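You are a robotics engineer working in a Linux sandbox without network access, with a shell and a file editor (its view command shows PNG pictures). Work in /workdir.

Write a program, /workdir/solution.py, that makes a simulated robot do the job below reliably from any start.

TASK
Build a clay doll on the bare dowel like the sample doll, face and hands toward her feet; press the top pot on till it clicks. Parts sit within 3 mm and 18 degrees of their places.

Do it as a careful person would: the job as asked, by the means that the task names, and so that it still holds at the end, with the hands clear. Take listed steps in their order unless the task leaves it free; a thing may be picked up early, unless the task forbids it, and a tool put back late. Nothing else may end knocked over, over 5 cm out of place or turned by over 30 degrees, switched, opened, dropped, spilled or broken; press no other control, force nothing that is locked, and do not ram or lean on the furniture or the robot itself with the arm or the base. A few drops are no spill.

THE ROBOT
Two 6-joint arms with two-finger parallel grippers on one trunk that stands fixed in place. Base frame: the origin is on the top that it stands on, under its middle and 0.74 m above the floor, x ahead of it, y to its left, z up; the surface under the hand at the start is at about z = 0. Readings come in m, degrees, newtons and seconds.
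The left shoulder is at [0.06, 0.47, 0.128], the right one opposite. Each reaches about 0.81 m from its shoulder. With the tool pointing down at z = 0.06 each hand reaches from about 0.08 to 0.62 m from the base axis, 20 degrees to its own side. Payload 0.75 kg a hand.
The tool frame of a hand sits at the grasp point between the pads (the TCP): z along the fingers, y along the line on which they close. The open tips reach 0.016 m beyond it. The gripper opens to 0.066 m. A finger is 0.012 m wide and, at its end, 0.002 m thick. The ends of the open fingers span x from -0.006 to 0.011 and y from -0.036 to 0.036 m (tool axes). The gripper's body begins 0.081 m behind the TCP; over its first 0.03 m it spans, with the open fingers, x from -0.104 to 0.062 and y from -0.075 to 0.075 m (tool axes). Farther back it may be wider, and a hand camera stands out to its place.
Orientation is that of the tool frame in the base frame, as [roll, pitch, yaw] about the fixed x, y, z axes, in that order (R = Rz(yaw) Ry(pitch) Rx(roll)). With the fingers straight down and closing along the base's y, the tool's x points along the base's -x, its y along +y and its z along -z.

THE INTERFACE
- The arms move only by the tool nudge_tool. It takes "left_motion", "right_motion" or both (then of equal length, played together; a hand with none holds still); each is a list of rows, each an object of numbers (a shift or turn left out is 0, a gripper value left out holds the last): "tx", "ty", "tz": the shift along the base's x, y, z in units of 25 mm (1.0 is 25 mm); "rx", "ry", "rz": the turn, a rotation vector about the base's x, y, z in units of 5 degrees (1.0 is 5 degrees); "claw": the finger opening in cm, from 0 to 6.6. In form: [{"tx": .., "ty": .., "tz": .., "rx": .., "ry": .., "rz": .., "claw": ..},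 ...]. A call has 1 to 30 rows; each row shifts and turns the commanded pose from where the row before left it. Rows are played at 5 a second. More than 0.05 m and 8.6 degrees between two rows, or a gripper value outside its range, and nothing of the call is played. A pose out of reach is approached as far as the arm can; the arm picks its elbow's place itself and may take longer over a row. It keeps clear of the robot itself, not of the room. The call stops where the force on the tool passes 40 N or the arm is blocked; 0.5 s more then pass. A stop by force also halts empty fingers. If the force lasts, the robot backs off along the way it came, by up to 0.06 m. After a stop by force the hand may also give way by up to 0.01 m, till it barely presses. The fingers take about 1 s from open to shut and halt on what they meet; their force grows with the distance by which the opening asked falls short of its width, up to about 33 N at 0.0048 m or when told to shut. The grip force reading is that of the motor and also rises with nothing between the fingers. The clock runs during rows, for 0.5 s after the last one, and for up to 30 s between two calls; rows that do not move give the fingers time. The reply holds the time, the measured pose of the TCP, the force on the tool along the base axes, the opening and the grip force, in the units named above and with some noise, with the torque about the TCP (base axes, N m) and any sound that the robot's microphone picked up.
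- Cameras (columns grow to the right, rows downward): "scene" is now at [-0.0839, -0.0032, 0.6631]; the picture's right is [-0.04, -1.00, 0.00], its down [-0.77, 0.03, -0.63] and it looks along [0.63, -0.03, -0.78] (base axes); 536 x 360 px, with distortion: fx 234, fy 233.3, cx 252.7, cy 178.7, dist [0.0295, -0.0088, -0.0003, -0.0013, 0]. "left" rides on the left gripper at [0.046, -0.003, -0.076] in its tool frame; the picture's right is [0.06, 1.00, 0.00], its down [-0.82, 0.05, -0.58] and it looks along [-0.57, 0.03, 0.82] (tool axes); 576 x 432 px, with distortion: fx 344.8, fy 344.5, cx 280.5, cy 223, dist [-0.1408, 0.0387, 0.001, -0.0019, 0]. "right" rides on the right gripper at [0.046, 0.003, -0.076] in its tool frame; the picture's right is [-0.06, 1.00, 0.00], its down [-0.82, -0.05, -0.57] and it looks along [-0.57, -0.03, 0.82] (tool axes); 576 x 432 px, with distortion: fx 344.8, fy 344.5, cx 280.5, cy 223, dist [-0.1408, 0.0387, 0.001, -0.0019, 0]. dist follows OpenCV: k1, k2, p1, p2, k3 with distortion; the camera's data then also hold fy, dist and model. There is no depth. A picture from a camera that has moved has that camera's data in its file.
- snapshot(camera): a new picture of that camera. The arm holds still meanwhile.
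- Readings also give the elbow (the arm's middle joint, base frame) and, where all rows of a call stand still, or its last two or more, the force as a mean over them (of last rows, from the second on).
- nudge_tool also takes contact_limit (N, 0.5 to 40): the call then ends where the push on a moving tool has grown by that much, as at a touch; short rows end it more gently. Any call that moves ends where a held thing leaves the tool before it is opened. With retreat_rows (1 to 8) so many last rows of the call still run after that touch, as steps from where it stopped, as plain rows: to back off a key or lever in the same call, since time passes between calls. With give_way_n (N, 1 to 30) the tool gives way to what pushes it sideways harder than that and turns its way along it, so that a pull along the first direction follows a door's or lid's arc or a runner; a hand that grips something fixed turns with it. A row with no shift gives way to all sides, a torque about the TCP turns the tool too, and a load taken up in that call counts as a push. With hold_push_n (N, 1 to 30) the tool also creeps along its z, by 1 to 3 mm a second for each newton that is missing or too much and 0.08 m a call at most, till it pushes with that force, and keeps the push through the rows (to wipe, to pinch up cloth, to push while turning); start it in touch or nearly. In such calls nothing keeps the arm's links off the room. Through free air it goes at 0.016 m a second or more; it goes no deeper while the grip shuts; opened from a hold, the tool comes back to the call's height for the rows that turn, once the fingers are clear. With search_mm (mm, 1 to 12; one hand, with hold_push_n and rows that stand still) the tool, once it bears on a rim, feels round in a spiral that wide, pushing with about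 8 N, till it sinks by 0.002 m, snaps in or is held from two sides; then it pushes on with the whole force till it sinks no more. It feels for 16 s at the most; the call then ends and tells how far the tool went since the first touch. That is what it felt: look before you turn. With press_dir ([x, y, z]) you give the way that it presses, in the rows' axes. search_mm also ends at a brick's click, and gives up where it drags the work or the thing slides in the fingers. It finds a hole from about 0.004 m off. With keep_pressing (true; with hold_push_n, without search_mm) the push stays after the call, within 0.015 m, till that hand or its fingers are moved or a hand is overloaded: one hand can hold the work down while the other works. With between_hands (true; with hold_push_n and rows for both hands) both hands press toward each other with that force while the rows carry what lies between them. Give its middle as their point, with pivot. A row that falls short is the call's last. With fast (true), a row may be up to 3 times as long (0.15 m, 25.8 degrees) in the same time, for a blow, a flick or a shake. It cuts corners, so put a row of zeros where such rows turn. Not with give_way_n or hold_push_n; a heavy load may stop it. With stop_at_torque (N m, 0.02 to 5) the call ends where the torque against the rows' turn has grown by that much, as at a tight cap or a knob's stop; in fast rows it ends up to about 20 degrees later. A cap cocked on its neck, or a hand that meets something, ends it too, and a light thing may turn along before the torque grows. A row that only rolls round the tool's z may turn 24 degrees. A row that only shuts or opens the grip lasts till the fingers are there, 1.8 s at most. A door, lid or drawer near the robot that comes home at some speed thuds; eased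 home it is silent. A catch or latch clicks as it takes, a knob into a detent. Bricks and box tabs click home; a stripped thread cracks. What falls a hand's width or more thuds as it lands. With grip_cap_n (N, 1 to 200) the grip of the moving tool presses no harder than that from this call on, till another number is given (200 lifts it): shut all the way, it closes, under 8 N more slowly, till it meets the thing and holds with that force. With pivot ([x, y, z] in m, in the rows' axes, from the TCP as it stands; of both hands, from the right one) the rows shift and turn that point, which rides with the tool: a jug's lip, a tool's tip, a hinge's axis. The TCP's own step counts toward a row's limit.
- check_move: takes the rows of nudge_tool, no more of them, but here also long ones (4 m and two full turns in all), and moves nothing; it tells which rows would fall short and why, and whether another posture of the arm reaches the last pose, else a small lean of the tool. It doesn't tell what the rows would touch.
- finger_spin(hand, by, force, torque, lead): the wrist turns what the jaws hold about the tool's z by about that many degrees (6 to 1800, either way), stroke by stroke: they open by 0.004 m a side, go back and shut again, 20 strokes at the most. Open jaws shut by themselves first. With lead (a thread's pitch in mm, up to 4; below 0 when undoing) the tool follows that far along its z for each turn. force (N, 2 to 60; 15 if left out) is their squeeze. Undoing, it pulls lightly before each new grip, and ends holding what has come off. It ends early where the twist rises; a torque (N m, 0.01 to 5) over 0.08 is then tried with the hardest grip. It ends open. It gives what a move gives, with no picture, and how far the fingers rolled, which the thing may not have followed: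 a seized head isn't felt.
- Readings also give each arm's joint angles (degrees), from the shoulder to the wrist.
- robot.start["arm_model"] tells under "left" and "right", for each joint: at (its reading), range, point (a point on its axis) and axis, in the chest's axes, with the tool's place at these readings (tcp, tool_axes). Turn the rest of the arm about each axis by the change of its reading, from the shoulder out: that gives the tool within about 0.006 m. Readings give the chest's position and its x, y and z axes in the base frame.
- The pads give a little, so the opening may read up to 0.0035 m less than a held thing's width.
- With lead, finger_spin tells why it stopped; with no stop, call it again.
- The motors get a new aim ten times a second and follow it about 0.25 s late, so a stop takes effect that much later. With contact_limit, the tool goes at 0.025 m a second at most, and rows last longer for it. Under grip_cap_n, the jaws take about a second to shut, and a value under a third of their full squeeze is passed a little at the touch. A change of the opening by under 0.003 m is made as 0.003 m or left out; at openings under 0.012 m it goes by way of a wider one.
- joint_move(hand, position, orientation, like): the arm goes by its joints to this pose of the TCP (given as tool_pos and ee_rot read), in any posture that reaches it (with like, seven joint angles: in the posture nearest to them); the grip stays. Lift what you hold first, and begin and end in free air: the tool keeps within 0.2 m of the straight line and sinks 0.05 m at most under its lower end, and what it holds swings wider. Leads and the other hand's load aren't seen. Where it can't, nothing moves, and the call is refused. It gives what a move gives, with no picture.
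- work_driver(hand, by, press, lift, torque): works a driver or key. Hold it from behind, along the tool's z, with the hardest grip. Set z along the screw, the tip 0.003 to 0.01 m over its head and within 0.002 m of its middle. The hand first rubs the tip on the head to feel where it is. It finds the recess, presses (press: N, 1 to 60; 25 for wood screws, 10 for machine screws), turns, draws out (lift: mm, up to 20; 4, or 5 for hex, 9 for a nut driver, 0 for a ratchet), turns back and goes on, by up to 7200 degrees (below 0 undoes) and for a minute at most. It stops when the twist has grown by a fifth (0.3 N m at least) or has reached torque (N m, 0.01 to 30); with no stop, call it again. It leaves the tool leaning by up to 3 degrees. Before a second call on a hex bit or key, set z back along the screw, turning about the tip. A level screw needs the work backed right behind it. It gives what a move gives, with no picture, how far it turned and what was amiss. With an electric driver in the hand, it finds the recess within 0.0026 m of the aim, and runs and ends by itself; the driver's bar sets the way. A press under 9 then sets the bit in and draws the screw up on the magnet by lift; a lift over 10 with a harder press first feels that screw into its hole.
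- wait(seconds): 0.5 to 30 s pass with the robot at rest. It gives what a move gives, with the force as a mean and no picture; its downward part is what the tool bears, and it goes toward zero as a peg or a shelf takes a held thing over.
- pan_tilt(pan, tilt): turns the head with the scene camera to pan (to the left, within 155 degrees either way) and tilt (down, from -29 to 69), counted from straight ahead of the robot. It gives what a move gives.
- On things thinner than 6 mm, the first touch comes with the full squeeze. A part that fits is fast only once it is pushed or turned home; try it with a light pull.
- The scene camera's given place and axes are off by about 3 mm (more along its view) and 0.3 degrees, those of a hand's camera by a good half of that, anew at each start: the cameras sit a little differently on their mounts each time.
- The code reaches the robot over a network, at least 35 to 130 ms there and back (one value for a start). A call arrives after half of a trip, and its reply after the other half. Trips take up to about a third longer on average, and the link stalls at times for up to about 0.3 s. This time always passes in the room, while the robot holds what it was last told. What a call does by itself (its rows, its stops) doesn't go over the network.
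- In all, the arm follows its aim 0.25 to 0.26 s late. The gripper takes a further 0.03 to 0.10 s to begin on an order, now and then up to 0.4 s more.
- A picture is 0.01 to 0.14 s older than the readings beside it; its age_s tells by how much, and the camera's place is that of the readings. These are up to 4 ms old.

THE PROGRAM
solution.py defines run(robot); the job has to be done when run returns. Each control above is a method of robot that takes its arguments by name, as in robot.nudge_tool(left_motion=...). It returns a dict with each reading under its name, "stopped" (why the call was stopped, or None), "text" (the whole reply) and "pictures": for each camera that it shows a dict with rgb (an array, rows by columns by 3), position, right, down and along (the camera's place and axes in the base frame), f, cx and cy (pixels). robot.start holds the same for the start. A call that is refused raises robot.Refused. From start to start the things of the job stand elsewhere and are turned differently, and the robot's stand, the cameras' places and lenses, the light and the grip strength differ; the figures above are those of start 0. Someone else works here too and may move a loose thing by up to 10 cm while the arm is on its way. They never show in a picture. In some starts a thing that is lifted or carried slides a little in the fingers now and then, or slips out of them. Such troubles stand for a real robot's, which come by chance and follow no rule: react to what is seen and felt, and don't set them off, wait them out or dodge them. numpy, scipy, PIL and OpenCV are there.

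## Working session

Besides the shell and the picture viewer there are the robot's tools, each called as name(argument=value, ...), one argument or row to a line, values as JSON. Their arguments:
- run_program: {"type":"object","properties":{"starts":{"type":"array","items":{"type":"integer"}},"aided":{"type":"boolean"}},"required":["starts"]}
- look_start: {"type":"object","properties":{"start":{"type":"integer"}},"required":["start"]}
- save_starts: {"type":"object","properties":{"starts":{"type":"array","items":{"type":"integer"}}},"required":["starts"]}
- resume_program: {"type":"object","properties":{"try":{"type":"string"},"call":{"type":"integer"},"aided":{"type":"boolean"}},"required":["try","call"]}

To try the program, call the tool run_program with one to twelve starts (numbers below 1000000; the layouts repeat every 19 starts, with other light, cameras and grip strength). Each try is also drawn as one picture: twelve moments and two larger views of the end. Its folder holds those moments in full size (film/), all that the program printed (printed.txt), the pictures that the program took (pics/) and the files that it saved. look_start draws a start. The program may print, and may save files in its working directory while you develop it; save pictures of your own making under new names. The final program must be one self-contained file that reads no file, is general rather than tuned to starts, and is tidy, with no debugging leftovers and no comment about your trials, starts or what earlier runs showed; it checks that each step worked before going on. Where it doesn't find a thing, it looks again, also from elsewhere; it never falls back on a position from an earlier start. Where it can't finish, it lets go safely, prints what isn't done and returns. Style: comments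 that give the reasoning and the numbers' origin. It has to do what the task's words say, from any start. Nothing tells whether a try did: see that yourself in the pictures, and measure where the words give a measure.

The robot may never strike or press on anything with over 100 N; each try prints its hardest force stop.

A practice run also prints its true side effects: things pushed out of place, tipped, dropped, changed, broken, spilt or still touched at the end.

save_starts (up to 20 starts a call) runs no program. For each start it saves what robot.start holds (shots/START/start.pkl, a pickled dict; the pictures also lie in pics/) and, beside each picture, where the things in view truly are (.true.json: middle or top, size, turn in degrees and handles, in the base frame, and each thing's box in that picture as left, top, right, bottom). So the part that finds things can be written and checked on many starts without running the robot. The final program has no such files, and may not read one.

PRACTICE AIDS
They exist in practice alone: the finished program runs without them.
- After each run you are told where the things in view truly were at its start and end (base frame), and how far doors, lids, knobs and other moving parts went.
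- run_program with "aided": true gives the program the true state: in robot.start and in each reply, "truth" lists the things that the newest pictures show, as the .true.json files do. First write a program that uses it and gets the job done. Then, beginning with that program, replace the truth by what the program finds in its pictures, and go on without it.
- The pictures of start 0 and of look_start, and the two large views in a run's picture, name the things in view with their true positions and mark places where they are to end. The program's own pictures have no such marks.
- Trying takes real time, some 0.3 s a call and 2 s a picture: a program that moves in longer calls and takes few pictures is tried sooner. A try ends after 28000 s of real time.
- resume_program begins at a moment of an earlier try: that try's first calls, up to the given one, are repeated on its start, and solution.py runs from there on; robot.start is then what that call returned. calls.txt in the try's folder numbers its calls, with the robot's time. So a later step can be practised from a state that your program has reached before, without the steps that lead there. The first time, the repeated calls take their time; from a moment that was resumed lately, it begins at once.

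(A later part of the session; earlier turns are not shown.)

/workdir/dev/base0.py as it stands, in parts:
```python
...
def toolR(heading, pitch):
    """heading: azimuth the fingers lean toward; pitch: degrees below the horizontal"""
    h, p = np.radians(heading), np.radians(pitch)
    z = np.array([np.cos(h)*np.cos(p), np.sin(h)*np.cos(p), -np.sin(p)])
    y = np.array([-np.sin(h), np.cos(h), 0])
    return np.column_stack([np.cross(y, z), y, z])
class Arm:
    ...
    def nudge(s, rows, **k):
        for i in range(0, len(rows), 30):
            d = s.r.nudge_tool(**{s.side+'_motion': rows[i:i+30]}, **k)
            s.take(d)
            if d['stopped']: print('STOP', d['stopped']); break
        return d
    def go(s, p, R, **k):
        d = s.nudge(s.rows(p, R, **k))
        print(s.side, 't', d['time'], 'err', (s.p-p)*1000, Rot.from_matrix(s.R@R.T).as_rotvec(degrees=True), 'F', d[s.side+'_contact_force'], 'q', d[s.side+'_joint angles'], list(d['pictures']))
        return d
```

View /tmp/a.png

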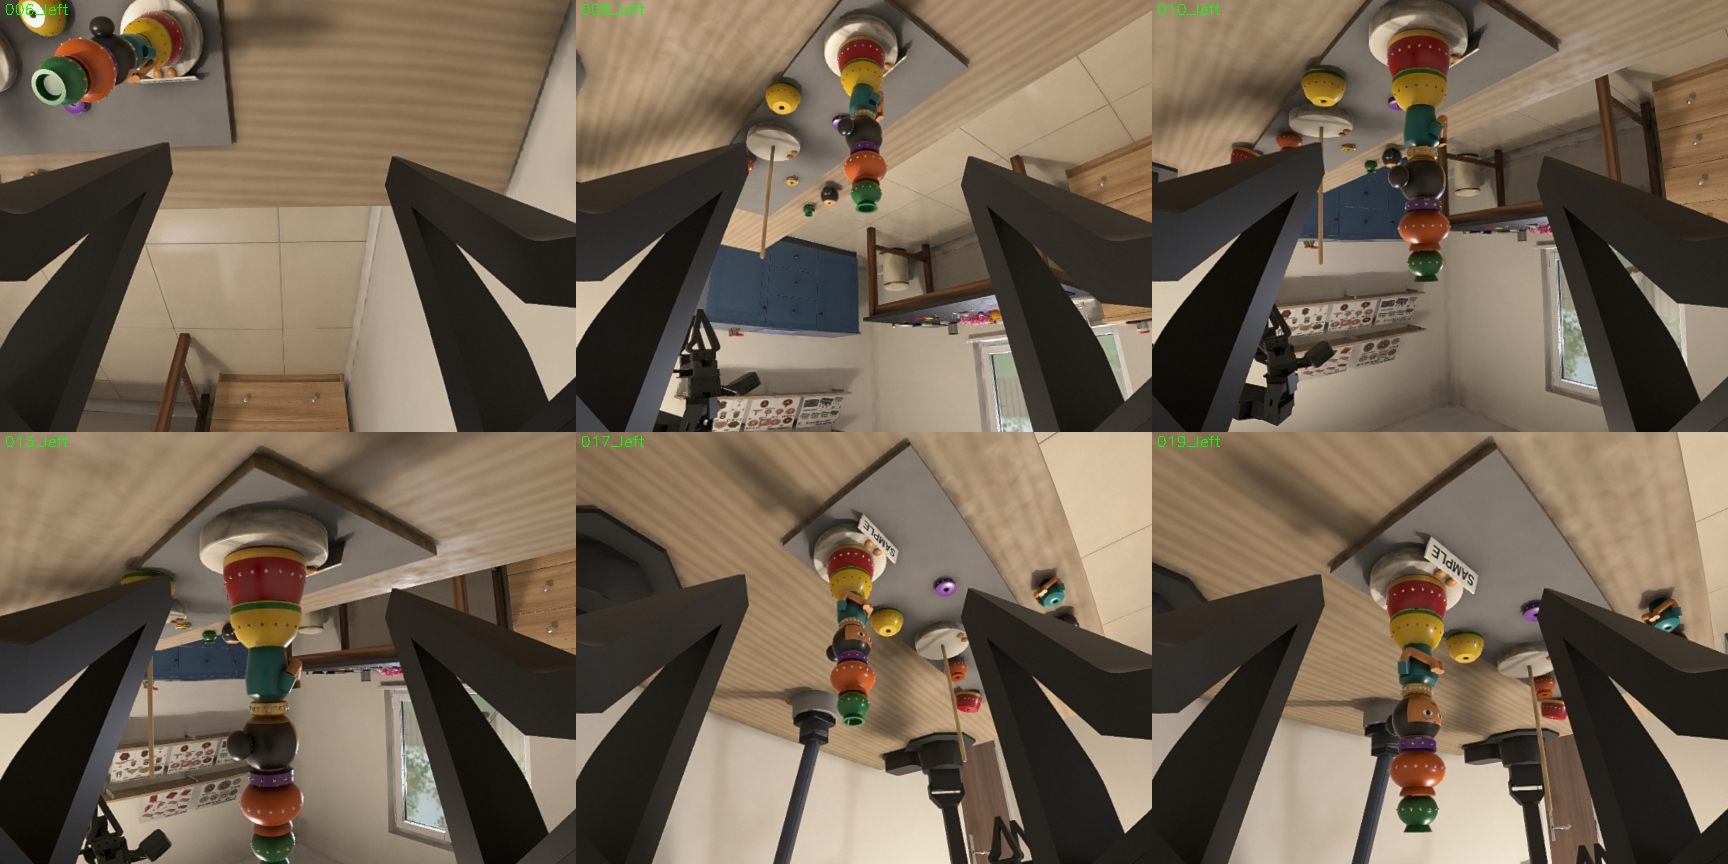

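View /tmp/b.png

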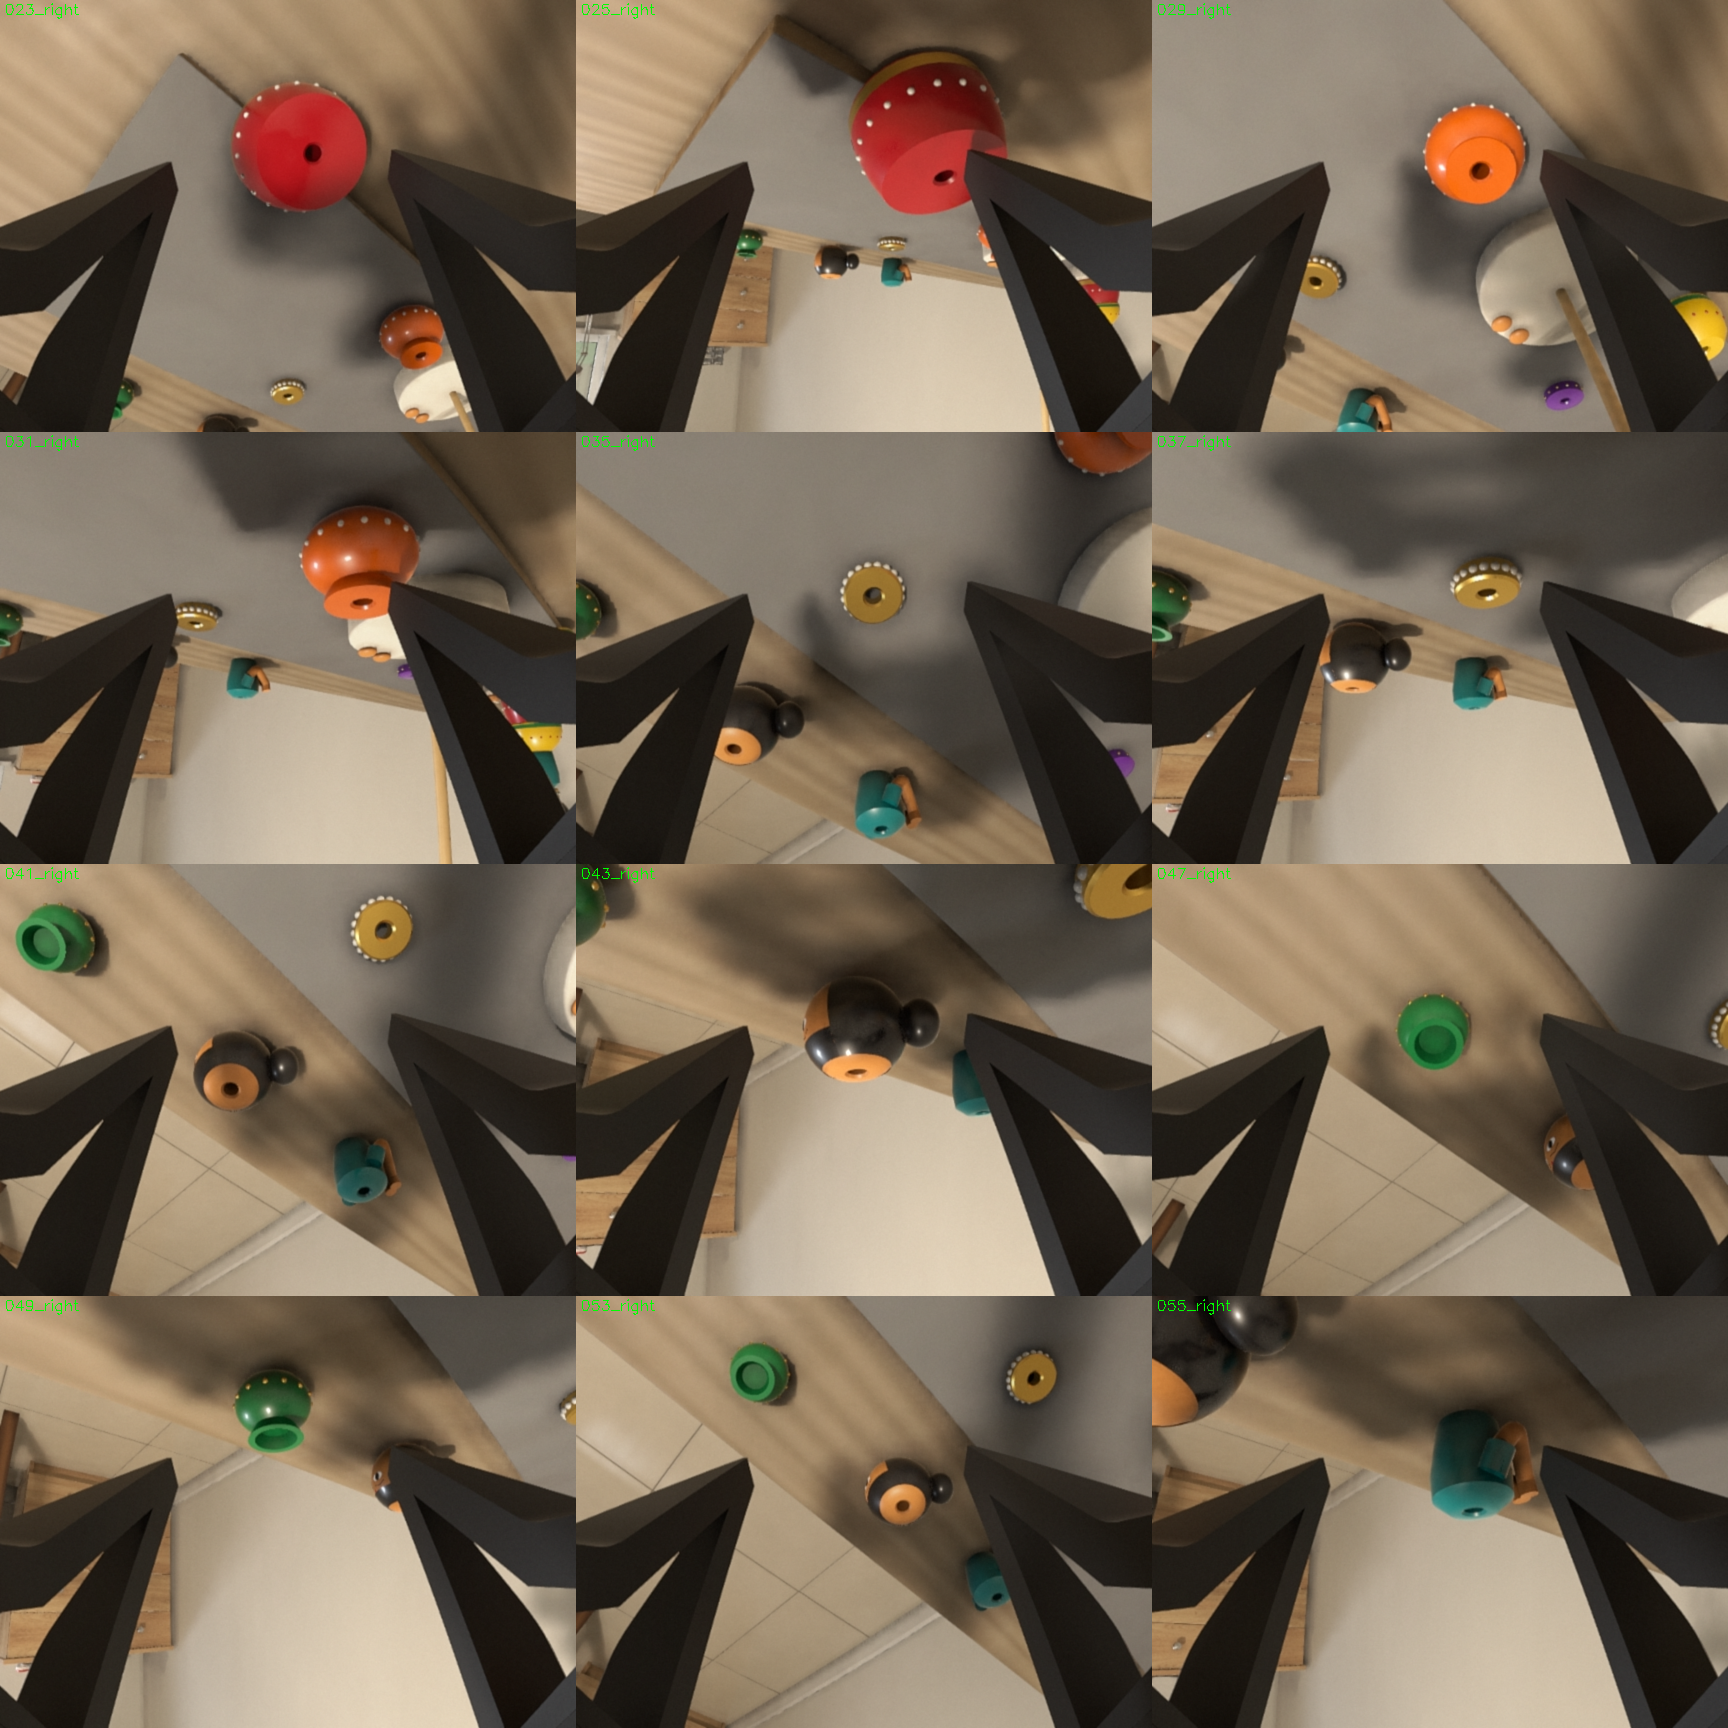

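```bash
cd /workdir; cat dev/base0.py > solution.py; cat >> solution.py <<'E'
def run(robot):
    L, A = Arm(robot,'left'), Arm(robot,'right')
    log=[]
    def snap(cam):
        d = robot.snapshot(camera=cam); log.append(d); return d
    L.go([0.34,0.10,0.30], toolR(0,90))
    L.go([0.34,0.45,0.32], toolR(0,90))
    R=toolR(55,50)
    A.go([0.29,-0.04,0.24], R)
    snap('right')
    def step(v, n=1, still=0):
        p0=A.p.copy(); R0=A.R.copy()
        row=dict(zip(['tx','ty','tz'],[float(x)/25/n for x in v]))
        d=A.nudge([row]*n+[{}]*still)
        print(v,n,still,'moved',(A.p-p0)*1000,Rot.from_matrix(A.R@R0.T).as_rotvec(degrees=True),'F',d['right_contact_force'],d['right_joint angles'],d['time'])
    for k in range(2): step([0,0,0])
    for v in ([1,0,0],[-1,0,0],[0,1,0],[0,-1,0],[0,0,1],[0,0,-1]):
        for k in range(5): step(v)
    for v in ([3,0,0],[-3,0,0],[0,3,0],[0,-3,0],[0,0,3],[0,0,-3]):
        for k in range(3): step(v)
    for v in ([10,0,0],[-10,0,0],[0,10,0],[0,-10,0],[0,0,10],[0,0,-10]):
        for k in range(2): step(v,2,2)
    snap('right')
    pickle.dump(log, open('log.pkl','wb'))
E
```

```text
(no output)
```

run_program(
  starts=[0],
)

```text
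start 0: the program ran to its end; ended at 65 s after 67 calls; force stops 0; side effects: none; picture: runs/004_start0/film.png
truly, at the start (base frame, m): doll skirt middle [0.274, -0.205, 0.025], turned -47.0 degrees; doll frill middle [0.297, 0.135, 0.023], turned 88.0 degrees; doll bodice middle [0.517, 0.035, 0.018], turned -155.0 degrees; doll necklace middle [0.425, -0.07, 0.014], turned 90.0 degrees; doll head middle [0.515, -0.067, 0.018], turned 49.0 degrees; pot pad middle [0.4, 0.136, 0.014], turned 106.0 degrees; large water pot middle [0.315, -0.06, 0.025], turned 28.0 degrees; small water pot middle [0.526, -0.17, 0.013], turned 158.0 degrees; doll stand middle [0.335, 0.03, 0.115], turned 90.0 degrees; sample doll middle [0.337, 0.265, 0.122], turned 90.0 degrees; narrow project board middle [0.375, 0.03, 0.005], turned 90.0 degrees
truly, at the end (base frame, m): doll skirt middle [0.274, -0.205, 0.025], turned -47.0 degrees; doll frill middle [0.297, 0.135, 0.023], turned 88.0 degrees; doll bodice middle [0.517, 0.035, 0.018], turned -155.0 degrees; doll head middle [0.515, -0.067, 0.018], turned 49.0 degrees; pot pad middle [0.4, 0.136, 0.014], turned 106.0 degrees; large water pot middle [0.315, -0.06, 0.025], turned 28.0 degrees; small water pot middle [0.526, -0.17, 0.013], turned 158.0 degrees; doll stand middle [0.335, 0.03, 0.115], turned 90.0 degrees; narrow project board middle [0.375, 0.03, 0.005], turned 90.0 degrees; sample doll middle [0.337, 0.265, 0.122], turned 90.0 degrees
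.4, 6.5, 1.9] [64.2, 1.6, 0.0, 95.4, -7.5, 44.3, 12.5] 42.1
[0, -3, 0] 1 0 moved [-1.4 -1.8 -2.3] [-0.2459  0.1719  0.1   ] F [3.1, 8.5, 2.9] [64.2, 1.4, 0.0, 96.0, -7.3, 44.2, 12.3] 43.0
[0, 0, 3] 1 0 moved [-0.4 -0.9 -0.3] [-0.1641  0.1143  0.1   ] F [0.3, 2.7, -2.1] [64.2, 1.3, 0.0, 96.1, -7.3, 44.4, 12.3] 43.8
[0, 0, 3] 1 0 moved [-0.8 -1.4 -0.7] [-0.5376  0.2777  0.0377] F [-0.3, 0.8, -5.3] [64.2, 1.3, 0.0, 96.1, -7.1, 45.0, 12.1] 44.6
[0, 0, 3] 1 0 moved [-0.3 -0.6  3.3] [-0.0448 -0.0646 -0.1618] F [-0.9, 0.7, -5.7] [64.2, 1.1, 0.0, 95.6, -7.1, 45.7, 12.0] 45.4
[0, 0, -3] 1 0 moved [0.4 0.2 0.9] [ 0.209  -0.0497  0.062 ] F [1.3, 3.4, -0.8] [64.2, 1.1, 0.0, 95.6, -7.1, 45.5, 12.0] 46.2
[0, 0, -3] 1 0 moved [0.6 1.6 1.3] [ 0.5372 -0.2783  0.0625] F [1.4, 4.0, 1.0] [64.2, 1.0, 0.0, 95.6, -7.2, 44.9, 12.1] 47.0
[0, 0, -3] 1 0 moved [ 0.   0.5 -1.3] [ 0.1643 -0.114   0.1   ] F [2.5, 6.1, 2.1] [64.2, 1.0, 0.0, 95.9, -7.2, 44.3, 12.1] 48.0
[10, 0, 0] 2 2 moved [ 8.  -4.2 -0.6] [-0.0379  0.1208 -0.1369] F [-5.1, -6.2, -2.8] [62.8, 1.1, 0.0, 96.0, -6.0, 44.2, 10.2] 49.4
[10, 0, 0] 2 2 moved [9.5 0.3 0.1] [0.1264 0.0064 0.0631] F [-5.2, -6.3, -3.4] [61.4, 1.9, 0.0, 94.9, -4.6, 44.1, 8.2] 50.8
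[-10, 0, 0] 2 2 moved [-3.2  2.  -0.1] [-0.0509 -0.2478 -0.1898] F [4.3, 7.0, 1.8] [62.2, 2.0, 0.0, 94.9, -5.8, 44.2, 9.7] 52.2
[-10, 0, 0] 2 2 moved [-9.9 -0.1 -2.6] [-0.2904  0.108  -0.0631] F [4.4, 7.5, 1.5] [63.6, 1.3, 0.0, 96.1, -7.1, 44.1, 11.7] 53.6
[0, 10, 0] 2 2 moved [-1.9  6.3  3.2] [ 0.3281 -0.2289 -0.    ] F [-2.3, -7.1, -3.5] [64.3, 1.9, 0.0, 94.9, -7.8, 44.4, 12.7] 55.0
[0, 10, 0] 2 2 moved [0.  9.9 0.2] [-0.082   0.0572  0.    ] F [-2.3, -7.9, -4.2] [65.0, 3.6, 0.0, 92.7, -8.2, 45.1, 13.5] 56.4
[0, -10, 0] 2 2 moved [-2.5 -2.8 -2.9] [-0.2393  0.3562  0.1261] F [4.0, 7.6, 1.3] [65.0, 3.2, 0.0, 93.7, -8.0, 44.9, 13.4] 57.8
[0, -10, 0] 2 2 moved [ -0.1 -10.   -0.8] [ 0.0821 -0.0571  0.1   ] F [3.1, 8.0, 2.3] [64.3, 1.4, 0.0, 96.0, -7.4, 44.1, 12.4] 59.2
[0, 0, 10] 2 2 moved [-1.2 -3.4  3.9] [-0.6639  0.2712 -0.1249] F [-1.7, 0.6, -4.7] [64.3, 1.0, 0.0, 95.5, -7.2, 45.8, 12.2] 60.6
[0, 0, 10] 2 2 moved [0.1 0.4 9.7] [-0.0373  0.1216  0.0619] F [-0.6, 0.3, -4.8] [64.3, 1.0, 0.0, 93.7, -7.0, 47.7, 11.8] 62.0
[0, 0, -10] 2 2 moved [ 0.9  2.4 -0.7] [ 0.9102 -0.4425  0.1251] F [2.9, 7.0, 2.7] [64.3, 0.9, 0.0, 94.3, -7.0, 46.1, 11.9] 63.5
[0, 0, -10] 2 2 moved [-0.1 -0.8 -9. ] [-0.0496 -0.248   0.2102] F [1.5, 4.7, 1.9] [64.3, 0.9, 0.0, 96.1, -7.4, 44.2, 12.0] 64.9
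```

```bash
cd /workdir; cat runs/004_start0/printed.txt
```

```text
left t 1.2 err [-0.6 -1.   0.6] [-0.   0.  -0.1] F [-6.9, 9.9, -6.8] q [53.0, 29.4, 0.0, 32.7, 0.0, 117.9, 52.9] []
left t 4.2 err [ 3.2 -1.1  2.9] [-0.9014  0.3968  0.4031] F [5.7, -1.9, 2.7] q [3.6, -11.5, 0.0, 84.3, 1.0, 107.6, 4.2] []
right t 7.2 err [ 1.8 -1.3 -3.3] [-0.4118  1.1457 -0.3275] F [2.4, 5.0, 2.4] q [63.7, 1.0, 0.0, 95.7, -7.3, 44.8, 12.6] []
[0, 0, 0] 1 0 moved [-0.2  0.3  0. ] [ 0.0811 -0.0586  0.1   ] F [3.1, 5.6, 2.6] [63.7, 1.0, 0.0, 95.8, -7.3, 44.7, 12.6] 8.1
[0, 0, 0] 1 0 moved [-0.1  0.  -0.1] [0. 0. 0.] F [1.7, 6.0, 2.2] [63.7, 1.0, 0.0, 95.8, -7.3, 44.7, 12.6] 8.9
[1, 0, 0] 1 0 moved [-0.5  0.2 -0.1] [-0.   0.   0.3] F [0.1, 3.2, 1.6] [63.7, 0.9, 0.0, 95.8, -7.0, 44.7, 12.1] 9.8
[1, 0, 0] 1 0 moved [-0.4  0.1 -0.1] [ 0.  -0.   0.1] F [-0.3, 0.7, 0.1] [63.7, 0.9, 0.0, 95.8, -6.8, 44.7, 11.9] 10.6
[1, 0, 0] 1 0 moved [-0.1  0.1  0. ] [-0.  -0.   0.1] F [-1.1, 0.3, 0.5] [63.7, 0.9, 0.0, 95.9, -6.8, 44.6, 11.8] 11.4
[1, 0, 0] 1 0 moved [-0.2  0.1  0.2] [-0.0817  0.0577  0.1   ] F [-2.3, -1.5, 0.0] [63.7, 0.9, 0.0, 95.9, -6.6, 44.6, 11.6] 12.2
[1, 0, 0] 1 0 moved [0.1 0.  0. ] [0.1265 0.0058 0.063 ] F [-1.0, -0.6, -0.2] [63.7, 0.9, 0.0, 95.9, -6.6, 44.6, 11.6] 13.0
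[-1, 0, 0] 1 0 moved [0. 0. 0.] [0. 0. 0.] F [-1.6, -1.4, 0.1] [63.7, 0.9, 0.0, 95.8, -6.6, 44.6, 11.6] 13.8
[-1, 0, 0] 1 0 moved [0.1 0.  0. ] [0. 0. 0.] F [-0.2, -1.2, -0.4] [63.7, 0.9, 0.0, 95.8, -6.6, 44.6, 11.6] 14.6
[-1, 0, 0] 1 0 moved [0.  0.1 0. ] [0. 0. 0.] F [-0.6, 0.0, 0.2] [63.7, 0.9, 0.0, 95.8, -6.6, 44.6, 11.6] 15.4
[-1, 0, 0] 1 0 moved [0.3 0.  0. ] [-0.1339 -0.1905  0.0108] F [1.6, 1.4, 0.7] [63.7, 1.0, 0.0, 95.8, -6.9, 44.6, 11.7] 16.2
[-1, 0, 0] 1 0 moved [ 0.1 -0.1  0. ] [-0.   0.  -0.1] F [1.8, 2.2, 0.6] [63.7, 1.0, 0.0, 95.8, -6.9, 44.6, 11.7] 17.0
[0, 1, 0] 1 0 moved [ 0.3 -0.2 -0.1] [-0.0447 -0.0635 -0.1631] F [1.0, 0.4, 1.1] [63.7, 1.0, 0.0, 95.8, -7.1, 44.6, 11.9] 17.8
[0, 1, 0] 1 0 moved [-0.1  0.1  0. ] [0. 0. 0.] F [-0.1, -2.3, 0.3] [63.7, 1.0, 0.0, 95.8, -7.1, 44.6, 12.0] 18.6
[0, 1, 0] 1 0 moved [-0.5  0.4  0.1] [0. 0. 0.] F [-0.9, -5.1, -2.1] [63.8, 1.0, 0.0, 95.8, -7.2, 44.6, 12.1] 19.4
[0, 1, 0] 1 0 moved [-0.1  0.1  0. ] [0. 0. 0.] F [0.6, -4.8, -1.1] [63.8, 1.0, 0.0, 95.8, -7.2, 44.6, 12.1] 20.3
[0, 1, 0] 1 0 moved [-0.4  0.1  0.2] [ 0.0817 -0.0576 -0.    ] F [-1.0, -4.4, -2.2] [63.9, 1.0, 0.0, 95.8, -7.3, 44.6, 12.2] 21.1
[0, -1, 0] 1 0 moved [0.  0.1 0.1] [0. 0. 0.] F [-1.6, -4.1, -1.3] [64.0, 1.0, 0.0, 95.8, -7.3, 44.6, 12.3] 21.9
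[0, -1, 0] 1 0 moved [0.  0.1 0.1] [-0.   0.   0.1] F [-1.0, -5.1, -0.5] [64.0, 1.0, 0.0, 95.7, -7.3, 44.6, 12.3] 22.7
[0, -1, 0] 1 0 moved [-0.1  0.1  0. ] [0. 0. 0.] F [-0.2, -0.6, -0.6] [64.0, 1.0, 0.0, 95.7, -7.3, 44.6, 12.3] 23.5
[0, -1, 0] 1 0 moved [-0.1  0.1  0.1] [0. 0. 0.] F [2.3, 3.6, 0.5] [64.0, 1.0, 0.0, 95.7, -7.3, 44.6, 12.3] 24.3
[0, -1, 0] 1 0 moved [-0.1  0.  -0.2] [ 0.0446  0.0634 -0.0368] F [2.0, 4.2, 2.8] [64.0, 1.0, 0.0, 95.8, -7.3, 44.6, 12.3] 25.1
[0, 0, 1] 1 0 moved [-0.4  0.1 -0.3] [-0.0369  0.121  -0.0369] F [0.3, 1.3, -0.5] [64.0, 1.0, 0.0, 95.8, -7.1, 44.6, 12.3] 25.9
[0, 0, 1] 1 0 moved [-0.2 -0.4 -0.3] [-0.0816  0.0578 -0.    ] F [1.3, 1.4, -1.0] [64.0, 1.0, 0.0, 95.8, -7.1, 44.8, 12.3] 26.7
[0, 0, 1] 1 0 moved [-0.1 -0.3 -0.4] [-0.0816  0.0578  0.    ] F [1.4, 2.0, -1.3] [64.0, 1.0, 0.0, 95.8, -7.1, 44.9, 12.3] 27.5
[0, 0, 1] 1 0 moved [-0.1 -0.1  0. ] [0. 0. 0.] F [1.0, 1.7, -0.5] [64.0, 1.0, 0.0, 95.8, -7.1, 44.9, 12.3] 28.4
[0, 0, 1] 1 0 moved [-0.4 -1.1 -0.7] [-0.3716  0.1674 -0.0625] F [-0.8, -2.8, -4.0] [64.0, 1.0, 0.0, 95.8, -7.1, 45.3, 12.2] 29.2
[0, 0, -1] 1 0 moved [0.  0.1 0.2] [0. 0. 0.] F [-0.7, 0.2, -2.4] [64.0, 1.0, 0.0, 95.8, -7.1, 45.3, 12.2] 30.0
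[0, 0, -1] 1 0 moved [0.3 0.7 0.8] [ 0.2084 -0.0518  0.0624] F [2.1, 2.9, 1.2] [64.0, 0.9, 0.0, 95.7, -7.1, 45.1, 12.3] 30.8
[0, 0, -1] 1 0 moved [0.1 0.1 0.2] [ 0.0816 -0.0578 -0.    ] F [1.3, 3.4, 1.0] [64.0, 0.9, 0.0, 95.8, -7.1, 45.0, 12.3] 31.6
[0, 0, -1] 1 0 moved [0.1 0.5 0.4] [ 0.1632 -0.1156  0.    ] F [2.5, 5.8, 2.6] [64.0, 0.9, 0.0, 95.8, -7.1, 44.8, 12.3] 32.4
[0, 0, -1] 1 0 moved [0.1 0.2 0.1] [ 0.0816 -0.0578  0.    ] F [1.9, 4.9, 2.9] [64.0, 0.9, 0.0, 95.8, -7.1, 44.7, 12.3] 33.2
[3, 0, 0] 1 0 moved [-0.3 -0.1 -0.2] [0.0447 0.0634 0.2631] F [-1.2, 0.1, 0.7] [63.9, 0.9, 0.0, 95.8, -6.8, 44.7, 11.8] 34.0
[3, 0, 0] 1 0 moved [ 3.3 -0.6  0.8] [ 0.2011 -0.2357  0.0367] F [-2.0, 0.5, 1.6] [63.5, 0.9, 0.0, 95.9, -6.5, 44.3, 11.1] 34.8
[3, 0, 0] 1 0 moved [ 1.8 -0.9  0.1] [-0.  -0.   0.1] F [-3.9, -4.1, 0.3] [63.1, 0.9, 0.0, 95.9, -6.2, 44.2, 10.7] 35.6
[-3, 0, 0] 1 0 moved [0.2 0.  0. ] [-0.0883 -0.1268 -0.0269] F [0.3, -0.6, 1.0] [63.1, 0.9, 0.0, 95.8, -6.4, 44.2, 10.7] 36.4
[-3, 0, 0] 1 0 moved [ 0.7 -0.2  0. ] [ 0.0377 -0.1206 -0.3635] F [3.0, 3.7, 3.6] [63.2, 0.9, 0.0, 95.8, -6.7, 44.2, 11.1] 37.2
[-3, 0, 0] 1 0 moved [-3.3  1.  -1.1] [-0.1262 -0.0059  0.1365] F [4.6, 5.2, 2.9] [63.7, 0.9, 0.0, 96.0, -7.2, 44.3, 11.8] 38.1
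[0, 3, 0] 1 0 moved [-1.   0.6 -0.4] [0. 0. 0.] F [0.4, 0.0, 0.2] [63.9, 0.9, 0.0, 96.0, -7.4, 44.3, 12.1] 38.9
[0, 3, 0] 1 0 moved [-0.2  1.4 -1. ] [-0.082   0.0572  0.    ] F [-2.9, -7.5, -3.3] [64.0, 1.2, 0.0, 95.8, -7.5, 44.3, 12.3] 39.7
[0, 3, 0] 1 0 moved [ 0.   2.5 -0.1] [0. 0. 0.] F [-2.3, -7.1, -3.5] [64.2, 1.7, 0.0, 95.4, -7.6, 44.3, 12.5] 40.5
[0, -3, 0] 1 0 moved [0.  0.1 0.2] [0. 0. 0.] F [0.4, -0.9, -0.7] [64.2, 1.7, 0.0, 95.3, -7.7, 44.3, 12.5] 41.3
[0, -3, 0] 1 0 moved [-0.5  0.  -0.4] [0.0887 0.1269 0.0267] F [3.4, 6.5, 1.9] [64.2, 1.6, 0.0, 95.4, -7.5, 44.3, 12.5] 42.1
[0, -3, 0] 1 0 moved [-1.4 -1.8 -2.3] [-0.2459  0.1719  0.1   ] F [3.1, 8.5, 2.9] [64.2, 1.4, 0.0, 96.0, -7.3, 44.2, 12.3] 43.0
[0, 0, 3] 1 0 moved [-0.4 -0.9 -0.3] [-0.1641  0.1143  0.1   ] F [0.3, 2.7, -2.1] [64.2, 1.3, 0.0, 96.1, -7.3, 44.4, 12.3] 43.8
[0, 0, 3] 1 0 moved [-0.8 -1.4 -0.7] [-0.5376  0.2777  0.0377] F [-0.3, 0.8, -5.3] [64.2, 1.3, 0.0, 96.1, -7.1, 45.0, 12.1] 44.6
[0, 0, 3] 1 0 moved [-0.3 -0.6  3.3] [-0.0448 -0.0646 -0.1618] F [-0.9, 0.7, -5.7] [64.2, 1.1, 0.0, 95.6, -7.1, 45.7, 12.0] 45.4
[0, 0, -3] 1 0 moved [0.4 0.2 0.9] [ 0.209  -0.0497  0.062 ] F [1.3, 3.4, -0.8] [64.2, 1.1, 0.0, 95.6, -7.1, 45.5, 12.0] 46.2
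[0, 0, -3] 1 0 moved [0.6 1.6 1.3] [ 0.5372 -0.2783  0.0625] F [1.4, 4.0, 1.0] [64.2, 1.0, 0.0, 95.6, -7.2, 44.9, 12.1] 47.0
[0, 0, -3] 1 0 moved [ 0.   0.5 -1.3] [ 0.1643 -0.114   0.1   ] F [2.5, 6.1, 2.1] [64.2, 1.0, 0.0, 95.9, -7.2, 44.3, 12.1] 48.0
[10, 0, 0] 2 2 moved [ 8.  -4.2 -0.6] [-0.0379  0.1208 -0.1369] F [-5.1, -6.2, -2.8] [62.8, 1.1, 0.0, 96.0, -6.0, 44.2, 10.2] 49.4
[10, 0, 0] 2 2 moved [9.5 0.3 0.1] [0.1264 0.0064 0.0631] F [-5.2, -6.3, -3.4] [61.4, 1.9, 0.0, 94.9, -4.6, 44.1, 8.2] 50.8
[-10, 0, 0] 2 2 moved [-3.2  2.  -0.1] [-0.0509 -0.2478 -0.1898] F [4.3, 7.0, 1.8] [62.2, 2.0, 0.0, 94.9, -5.8, 44.2, 9.7] 52.2
[-10, 0, 0] 2 2 moved [-9.9 -0.1 -2.6] [-0.2904  0.108  -0.0631] F [4.4, 7.5, 1.5] [63.6, 1.3, 0.0, 96.1, -7.1, 44.1, 11.7] 53.6
[0, 10, 0] 2 2 moved [-1.9  6.3  3.2] [ 0.3281 -0.2289 -0.    ] F [-2.3, -7.1, -3.5] [64.3, 1.9, 0.0, 94.9, -7.8, 44.4, 12.7] 55.0
[0, 10, 0] 2 2 moved [0.  9.9 0.2] [-0.082   0.0572  0.    ] F [-2.3, -7.9, -4.2] [65.0, 3.6, 0.0, 92.7, -8.2, 45.1, 13.5] 56.4
[0, -10, 0] 2 2 moved [-2.5 -2.8 -2.9] [-0.2393  0.3562  0.1261] F [4.0, 7.6, 1.3] [65.0, 3.2, 0.0, 93.7, -8.0, 44.9, 13.4] 57.8
[0, -10, 0] 2 2 moved [ -0.1 -10.   -0.8] [ 0.0821 -0.0571  0.1   ] F [3.1, 8.0, 2.3] [64.3, 1.4, 0.0, 96.0, -7.4, 44.1, 12.4] 59.2
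[0, 0, 10] 2 2 moved [-1.2 -3.4  3.9] [-0.6639  0.2712 -0.1249] F [-1.7, 0.6, -4.7] [64.3, 1.0, 0.0, 95.5, -7.2, 45.8, 12.2] 60.6
[0, 0, 10] 2 2 moved [0.1 0.4 9.7] [-0.0373  0.1216  0.0619] F [-0.6, 0.3, -4.8] [64.3, 1.0, 0.0, 93.7, -7.0, 47.7, 11.8] 62.0
[0, 0, -10] 2 2 moved [ 0.9  2.4 -0.7] [ 0.9102 -0.4425  0.1251] F [2.9, 7.0, 2.7] [64.3, 0.9, 0.0, 94.3, -7.0, 46.1, 11.9] 63.5
[0, 0, -10] 2 2 moved [-0.1 -0.8 -9. ] [-0.0496 -0.248   0.2102] F [1.5, 4.7, 1.9] [64.3, 0.9, 0.0, 96.1, -7.4, 44.2, 12.0] 64.9
```

```bash
cd /workdir; cat > dev/kin0.py <<'E'
import pickle,numpy as np
from scipy.spatial.transform import Rotation as Rot
np.set_printoptions(precision=4,suppress=True,linewidth=200)
J=[0,1,3,4,5,6]
def fk(m,q):
    R=np.eye(3);t=np.zeros(3); pts=[];axs=[]
    for j,qq in zip(J,q):
        a=np.array(m['axis'][j]);a/=np.linalg.norm(a);p=np.array(m['point'][j])
        pts.append(R@p+t);axs.append(R@a)
        Rj=Rot.from_rotvec(a*np.radians(qq-m['at'][j])).as_matrix()
        t=t+R@(p-Rj@p);R=R@Rj
    return R@np.array(m['tcp'])+t+[0,0,0.128],R@np.array(m['tool_axes']).T,np.array(pts),np.array(axs)
for s in (0,1,2,3):
  d=pickle.load(open(f'shots/{s}/start.pkl','rb'))
  for side in('right','left'):
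    m=d['arm_model'][side]
    p,R,pts,axs=fk(m,[0]*6)
    print(s,side,p,R.round(3).tolist())
    if s==0: print(pts,axs)
d=pickle.load(open(f'shots/0/start.pkl','rb'));m=d['arm_model']['right']
print(fk(m,[63.7, 1.0, 95.7, -7.3, 44.8, 12.6])[0]-np.array([0.2918,-0.0413,0.2367]))
for s in range(6):
  d=pickle.load(open(f'shots/{s}/start.pkl','rb'))
  for side in('right','left'):
    P=d['pictures'][side]; R=Rot.from_euler('xyz',d[side+'_ee_rot'],degrees=True).as_matrix()
    print(s,side,R.T@(P['position']-d[side+'_tool_pos']),R.T@P['right'],R.T@P['along'],P['f'],P['cx'],P['cy'],P['dist'])
E
python3 dev/kin0.py
```

```text
0 right [ 0.1194 -0.4701  0.9278] [[1.0, -0.001, -0.001], [0.001, 1.0, -0.0], [0.001, 0.0, 1.0]]
[[ 0.06   -0.47   -0.048 ]
 [ 0.06   -0.47   -0.    ]
 [ 0.1195 -0.47    0.3001]
 [ 0.1195 -0.47    0.5001]
 [ 0.1195 -0.47    0.6001]
 [ 0.1196 -0.47    0.7048]] [[ 0.      0.      1.    ]
 [-0.      1.      0.    ]
 [-0.      1.     -0.    ]
 [-0.     -0.0001  1.    ]
 [ 0.      1.      0.0001]
 [ 0.0001 -0.0001  1.    ]]
0 left [0.1196 0.47   0.9277] [[1.0, 0.001, -0.001], [-0.001, 1.0, -0.0], [0.001, 0.0, 1.0]]
[[ 0.06    0.47   -0.048 ]
 [ 0.06    0.47    0.    ]
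 [ 0.1195  0.47    0.3001]
 [ 0.1195  0.47    0.5   ]
 [ 0.1196  0.47    0.6001]
 [ 0.1196  0.47    0.7048]] [[ 0.      0.     -1.    ]
 [ 0.      1.      0.    ]
 [ 0.      1.     -0.    ]
 [ 0.0001  0.     -1.    ]
 [ 0.      1.      0.    ]
 [ 0.0001  0.0001 -1.    ]]
1 right [ 0.1196 -0.47    0.9278] [[1.0, -0.001, -0.001], [0.001, 1.0, -0.0], [0.001, 0.0, 1.0]]
1 left [0.1195 0.4699 0.9277] [[1.0, 0.001, -0.001], [-0.001, 1.0, 0.0], [0.001, 0.0, 1.0]]
2 right [ 0.1194 -0.4701  0.9277] [[1.0, -0.001, -0.001], [0.001, 1.0, 0.0], [0.001, -0.0, 1.0]]
2 left [0.1195 0.47   0.9278] [[1.0, 0.001, -0.001], [-0.001, 1.0, 0.0], [0.001, -0.0, 1.0]]
3 right [ 0.1195 -0.47    0.9277] [[1.0, -0.001, -0.001], [0.001, 1.0, -0.0], [0.001, -0.0, 1.0]]
3 left [0.1194 0.47   0.9277] [[1.0, 0.001, -0.001], [-0.001, 1.0, 0.0], [0.001, -0.0, 1.0]]
[0.0002 0.0001 0.0002]
0 right [ 0.0458  0.0028 -0.0763] [-0.0608  0.9982 -0.0009] [-0.5741 -0.0342  0.8182] 344.8 280.5 223.0 [-0.1408  0.0387  0.001  -0.0019  0.    ]
0 left [ 0.0467 -0.0017 -0.0766] [0.0601 0.9982 0.0006] [-0.5747  0.0341  0.8178] 344.8 280.5 223.0 [-0.1408  0.0387  0.001  -0.0019  0.    ]
1 right [ 0.0461  0.0023 -0.0764] [-0.0588  0.9983  0.0013] [-0.5729 -0.0348  0.8188] 344.8 280.5 223.0 [-0.1408  0.0387  0.001  -0.0019  0.    ]
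1 left [ 0.0457 -0.0025 -0.0767] [0.0604 0.9982 0.0005] [-0.5738  0.0342  0.8183] 344.8 280.5 223.0 [-0.1408  0.0387  0.001  -0.0019  0.    ]
2 right [ 0.0471  0.0028 -0.0763] [-0.0595  0.9983  0.0004] [-0.5746 -0.0346  0.8177] 344.8 280.5 223.0 [-0.1408  0.0387  0.001  -0.0019  0.    ]
2 left [ 0.0462 -0.0039 -0.0764] [0.0601 0.9982 0.0015] [-0.5739  0.0334  0.8183] 344.8 280.5 223.0 [-0.1408  0.0387  0.001  -0.0019  0.    ]
3 right [ 0.0466  0.0033 -0.0763] [-0.0612  0.9981  0.0009] [-0.5752 -0.036   0.8173] 344.8 280.5 223.0 [-0.1408  0.0387  0.001  -0.0019  0.    ]
3 left [ 0.0473 -0.0025 -0.0772] [ 0.0584  0.9983 -0.0001] [-0.5745  0.0339  0.8178] 344.8 280.5 223.0 [-0.1408  0.0387  0.001  -0.0019  0.    ]
4 right [ 0.0461  0.0023 -0.0762] [-0.0607  0.9982 -0.0009] [-0.573  -0.034   0.8188] 344.8 280.5 223.0 [-0.1408  0.0387  0.001  -0.0019  0.    ]
4 left [ 0.0455 -0.0025 -0.0768] [ 0.06    0.9982 -0.0009] [-0.5733  0.0352  0.8185] 344.8 280.5 223.0 [-0.1408  0.0387  0.001  -0.0019  0.    ]
5 right [ 0.0462  0.0035 -0.0767] [-0.0607  0.9982 -0.0002] [-0.5731 -0.0347  0.8187] 344.8 280.5 223.0 [-0.1408  0.0387  0.001  -0.0019  0.    ]
5 left [ 0.0472 -0.0021 -0.077 ] [ 0.0605  0.9981 -0.0009] [-0.5741  0.0356  0.818 ] 344.8 280.5 223.0 [-0.1408  0.0387  0.001  -0.0019  0.    ]
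```

```bash
cd /workdir; cat > dev/base1.py <<'E'
import numpy as np, pickle, time, cv2
from scipy.spatial.transform import Rotation as Rot
np.set_printoptions(precision=2, suppress=True, linewidth=200)
def rpy(v): return Rot.from_euler('xyz', v, degrees=True).as_matrix()
def rz(a): c,s=np.cos(a),np.sin(a); return np.array([[c,-s,0],[s,c,0],[0,0,1.]])
def ry(a): c,s=np.cos(a),np.sin(a); return np.array([[c,0,s],[0,1.,0],[-s,0,c]])
def rv(R): return Rot.from_matrix(R).as_rotvec(degrees=True)
def toolR(heading, pitch):
    return rz(np.radians(heading))@ry(np.radians(90+pitch))
SH={'right':np.array([0.06,-0.47,0.128]),'left':np.array([0.06,0.47,0.128])}
SG={'right':np.ones(6),'left':np.array([-1,1,1,-1,1,-1.])}
LO=np.array([-175,-104,2,-175,-105,-175.]);HI=np.array([175,70,178,175,126,175.])
UP=np.array([0.0595,0,0.3]);FORE=0.3;HAND=0.1997
def fk(side,q,full=False):
    a=np.radians(q)*SG[side]
    R=rz(a[0])@ry(a[1]); e=SH[side]+R@UP
    R=R@ry(a[2]); w=e+R[:,2]*FORE
    R=R@rz(a[3])@ry(a[4])@rz(a[5])
    p=w+R[:,2]*HAND
    return (p,R,e,w) if full else (p,R)
def ik(side,p,R,near=None):
    w=p-R[:,2]*HAND-SH[side]
    a1=np.arctan2(w[1],w[0]); r=np.hypot(w[0],w[1]); D=np.hypot(r,w[2]); U=np.hypot(UP[0],UP[2]); k=np.arctan2(UP[0],UP[2])
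    c=(D*D-U*U-FORE**2)/(2*U*FORE)
    if abs(c)>1: return None
    b=np.arccos(c); a3=b+k
    a2=np.arctan2(r,w[2])-np.arctan2(FORE*np.sin(b),U+FORE*np.cos(b))-k
    M=(rz(a1)@ry(a2+a3)).T@R
    out=[]
    for s in (1,-1):
        a5=s*np.arccos(np.clip(M[2,2],-1,1)); a4=np.arctan2(s*M[1,2],s*M[0,2]); a6=np.arctan2(s*M[2,1],-s*M[2,0])
        q=np.degrees([a1,a2,a3,a4,a5,a6])*SG[side]
        if (q>LO).all() and (q<HI).all(): out.append(q)
    if not out: return None
    ref=np.zeros(6) if near is None else near
    return min(out,key=lambda q:np.abs(q-ref)[3:].sum())
def radial(side,p): return np.degrees(np.arctan2(p[1]-SH[side][1],p[0]-SH[side][0]))
LOG=[]
class Arm:
    def __init__(s, robot, side):
        s.r, s.side = robot, side
        s.take(robot.start); s.cp,s.cR=s.p.copy(),s.R.copy()
    def take(s, d):
        s.d = d
        s.p = np.array(d[s.side+'_tool_pos']); s.R = rpy(d[s.side+'_ee_rot'])
        s.q=np.delete(np.array(d[s.side+'_joint angles']),2); s.F=np.array(d[s.side+'_contact_force']); s.w=d[s.side+'_grip_width']
    def send(s, poses, claw=None, **k):
        rows=[]
        for p,R in poses:
            rows.append(dict(zip(['tx','ty','tz','rx','ry','rz'],[float(v) for v in list((p-s.cp)/0.025)+list(rv(R@s.cR.T)/5)])))
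            if claw is not None: rows[-1]['claw']=claw
            s.cp,s.cR=np.array(p,float),R
        for i in range(0,len(rows),30):
            d=s.r.nudge_tool(**{s.side+'_motion':rows[i:i+30]},**k); s.take(d)
            LOG.append(dict(kind='move',side=s.side,cp=s.cp,cR=s.cR,d={a:b for a,b in d.items() if a!='pictures'}))
            ex=[l for l in d['text'].split('\n') if 'reach' in l or 'sound' in l or 'stop' in l]
            if d['stopped'] or ex: print('NOTE',d['stopped'],ex)
            if d['stopped']: break
        return d
    def line(s,p,R,step=0.03,turn=6.0,still=0,**k):
        p=np.array(p,float); dr=rv(R@s.cR.T)
        n=int(max(1,np.ceil(np.linalg.norm(p-s.cp)/step),np.ceil(np.linalg.norm(dr)/turn)))
        P=[(s.cp+(p-s.cp)*t,Rot.from_rotvec(dr*t,degrees=True).as_matrix()@s.cR) for t in np.arange(1,n+1)/n]
        return s.send(P+P[-1:]*still,**k)
    def joints(s,q,still=0,**k):
        q0=ik(s.side,s.cp,s.cR,s.q); n=1
        while True:
            P=[fk(s.side,q0+(q-q0)*t) for t in np.arange(0,n+1)/n]
            if all(np.linalg.norm(a[0]-b[0])<0.04 and np.linalg.norm(rv(a[1]@b[1].T))<7.5 for a,b in zip(P,P[1:])) and np.abs(q-q0).max()/n<10: break
            n+=1
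        return s.send(P[1:]+P[-1:]*still,**k)
    def snap(s,tag=''):
        d=s.r.snapshot(camera=s.side)
        LOG.append(dict(kind='snap',side=s.side,tag=tag,pic=d['pictures'][s.side],truth=d.get('truth'),d={a:b for a,b in s.d.items() if a!='pictures'}))
        return d['pictures'][s.side]
def save(): pickle.dump(LOG,open('log.pkl','wb'))
E
cat dev/base1.py > solution.py; cat >> solution.py <<'E'
def run(robot):
    L, A = Arm(robot,'left'), Arm(robot,'right')
    L.line(L.p+[0,0,0.07], toolR(0,90))
    L.line([0.34,0.45,0.32], toolR(0,80))
    # gripper geometry
    A.line([0.30,-0.15,0.30],toolR(50,70))
    L.line([0.15,0.30,0.36],toolR(-60,55))
    L.line([0.17,0.08,0.36],toolR(-70,35))
    A.line([0.24,-0.13,0.27],toolR(20,90)); L.snap('g_side')
    A.line([0.24,-0.13,0.27],toolR(20,90),claw=1.0,still=5); L.snap('g_side_shut')
    A.line([0.24,-0.13,0.27],toolR(110,90)); L.snap('g_front_shut')
    A.line([0.24,-0.13,0.27],toolR(110,90),claw=6.6,still=5); L.snap('g_front')
    A.line([0.24,-0.13,0.27],toolR(-70,90)); L.snap('g_back')
    A.line([0.24,-0.13,0.27],toolR(50,90))
    L.line([0.15,0.30,0.36],toolR(-60,55))
    L.line([0.34,0.45,0.32], toolR(0,80))
    rng=np.random.default_rng(1); n=0
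    tgt=np.array([0.335,0.03,0.05])
    while n<45:
        p=rng.uniform([0.12,-0.3,0.09],[0.5,-0.07,0.3])
        h=np.degrees(np.arctan2(*(tgt-p)[1::-1]))+rng.uniform(-20,20)
        th=rng.uniform(40,100)
        if abs(h-radial('right',p))>70: continue
        q=ik('right',p,toolR(h,th),A.q)
        if q is None or abs(q[4])<12 or abs(q[3])>100: continue
        cam=p+toolR(h,th)@[0.046,0,-0.076]; ax=toolR(h,th)@[-0.57,0,0.82]; v=tgt-cam; v/=np.linalg.norm(v)
        if v@ax<np.cos(np.radians(25)): continue
        q0=ik('right',A.cp,A.cR,A.q)
        P=[fk('right',q0+(q-q0)*t) for t in np.linspace(0,1,12)]
        if min(a[0][2] for a in P)<0.085 or max(a[0][1] for a in P)>-0.06: continue
        if min(np.linalg.norm((a[0]+a[1]@[-0.1,0,-0.11]-tgt)[:2]) for a in P)<0.06: continue
        A.joints(q,still=1); A.snap('cal'); n+=1
    save()
E
python3 - <<'E'
exec(open('/workdir/dev/base1.py').read())
for side in SH:
    q=np.array([50,10,80,20,40,-30.]);print(ik(side,*fk(side,q)))
print(fk('left',[53.02,22.62,59.19,0.01,99.53,52.61])[0]*1000, toolR(0,90))
E
```

```text
[ 50.  10.  80.  20.  40. -30.]
[ 50.  10.  80.  20.  40. -30.]
[338.23 100.45 225.13] [[-1.  0.  0.]
 [ 0.  1.  0.]
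 [-0.  0. -1.]]
```

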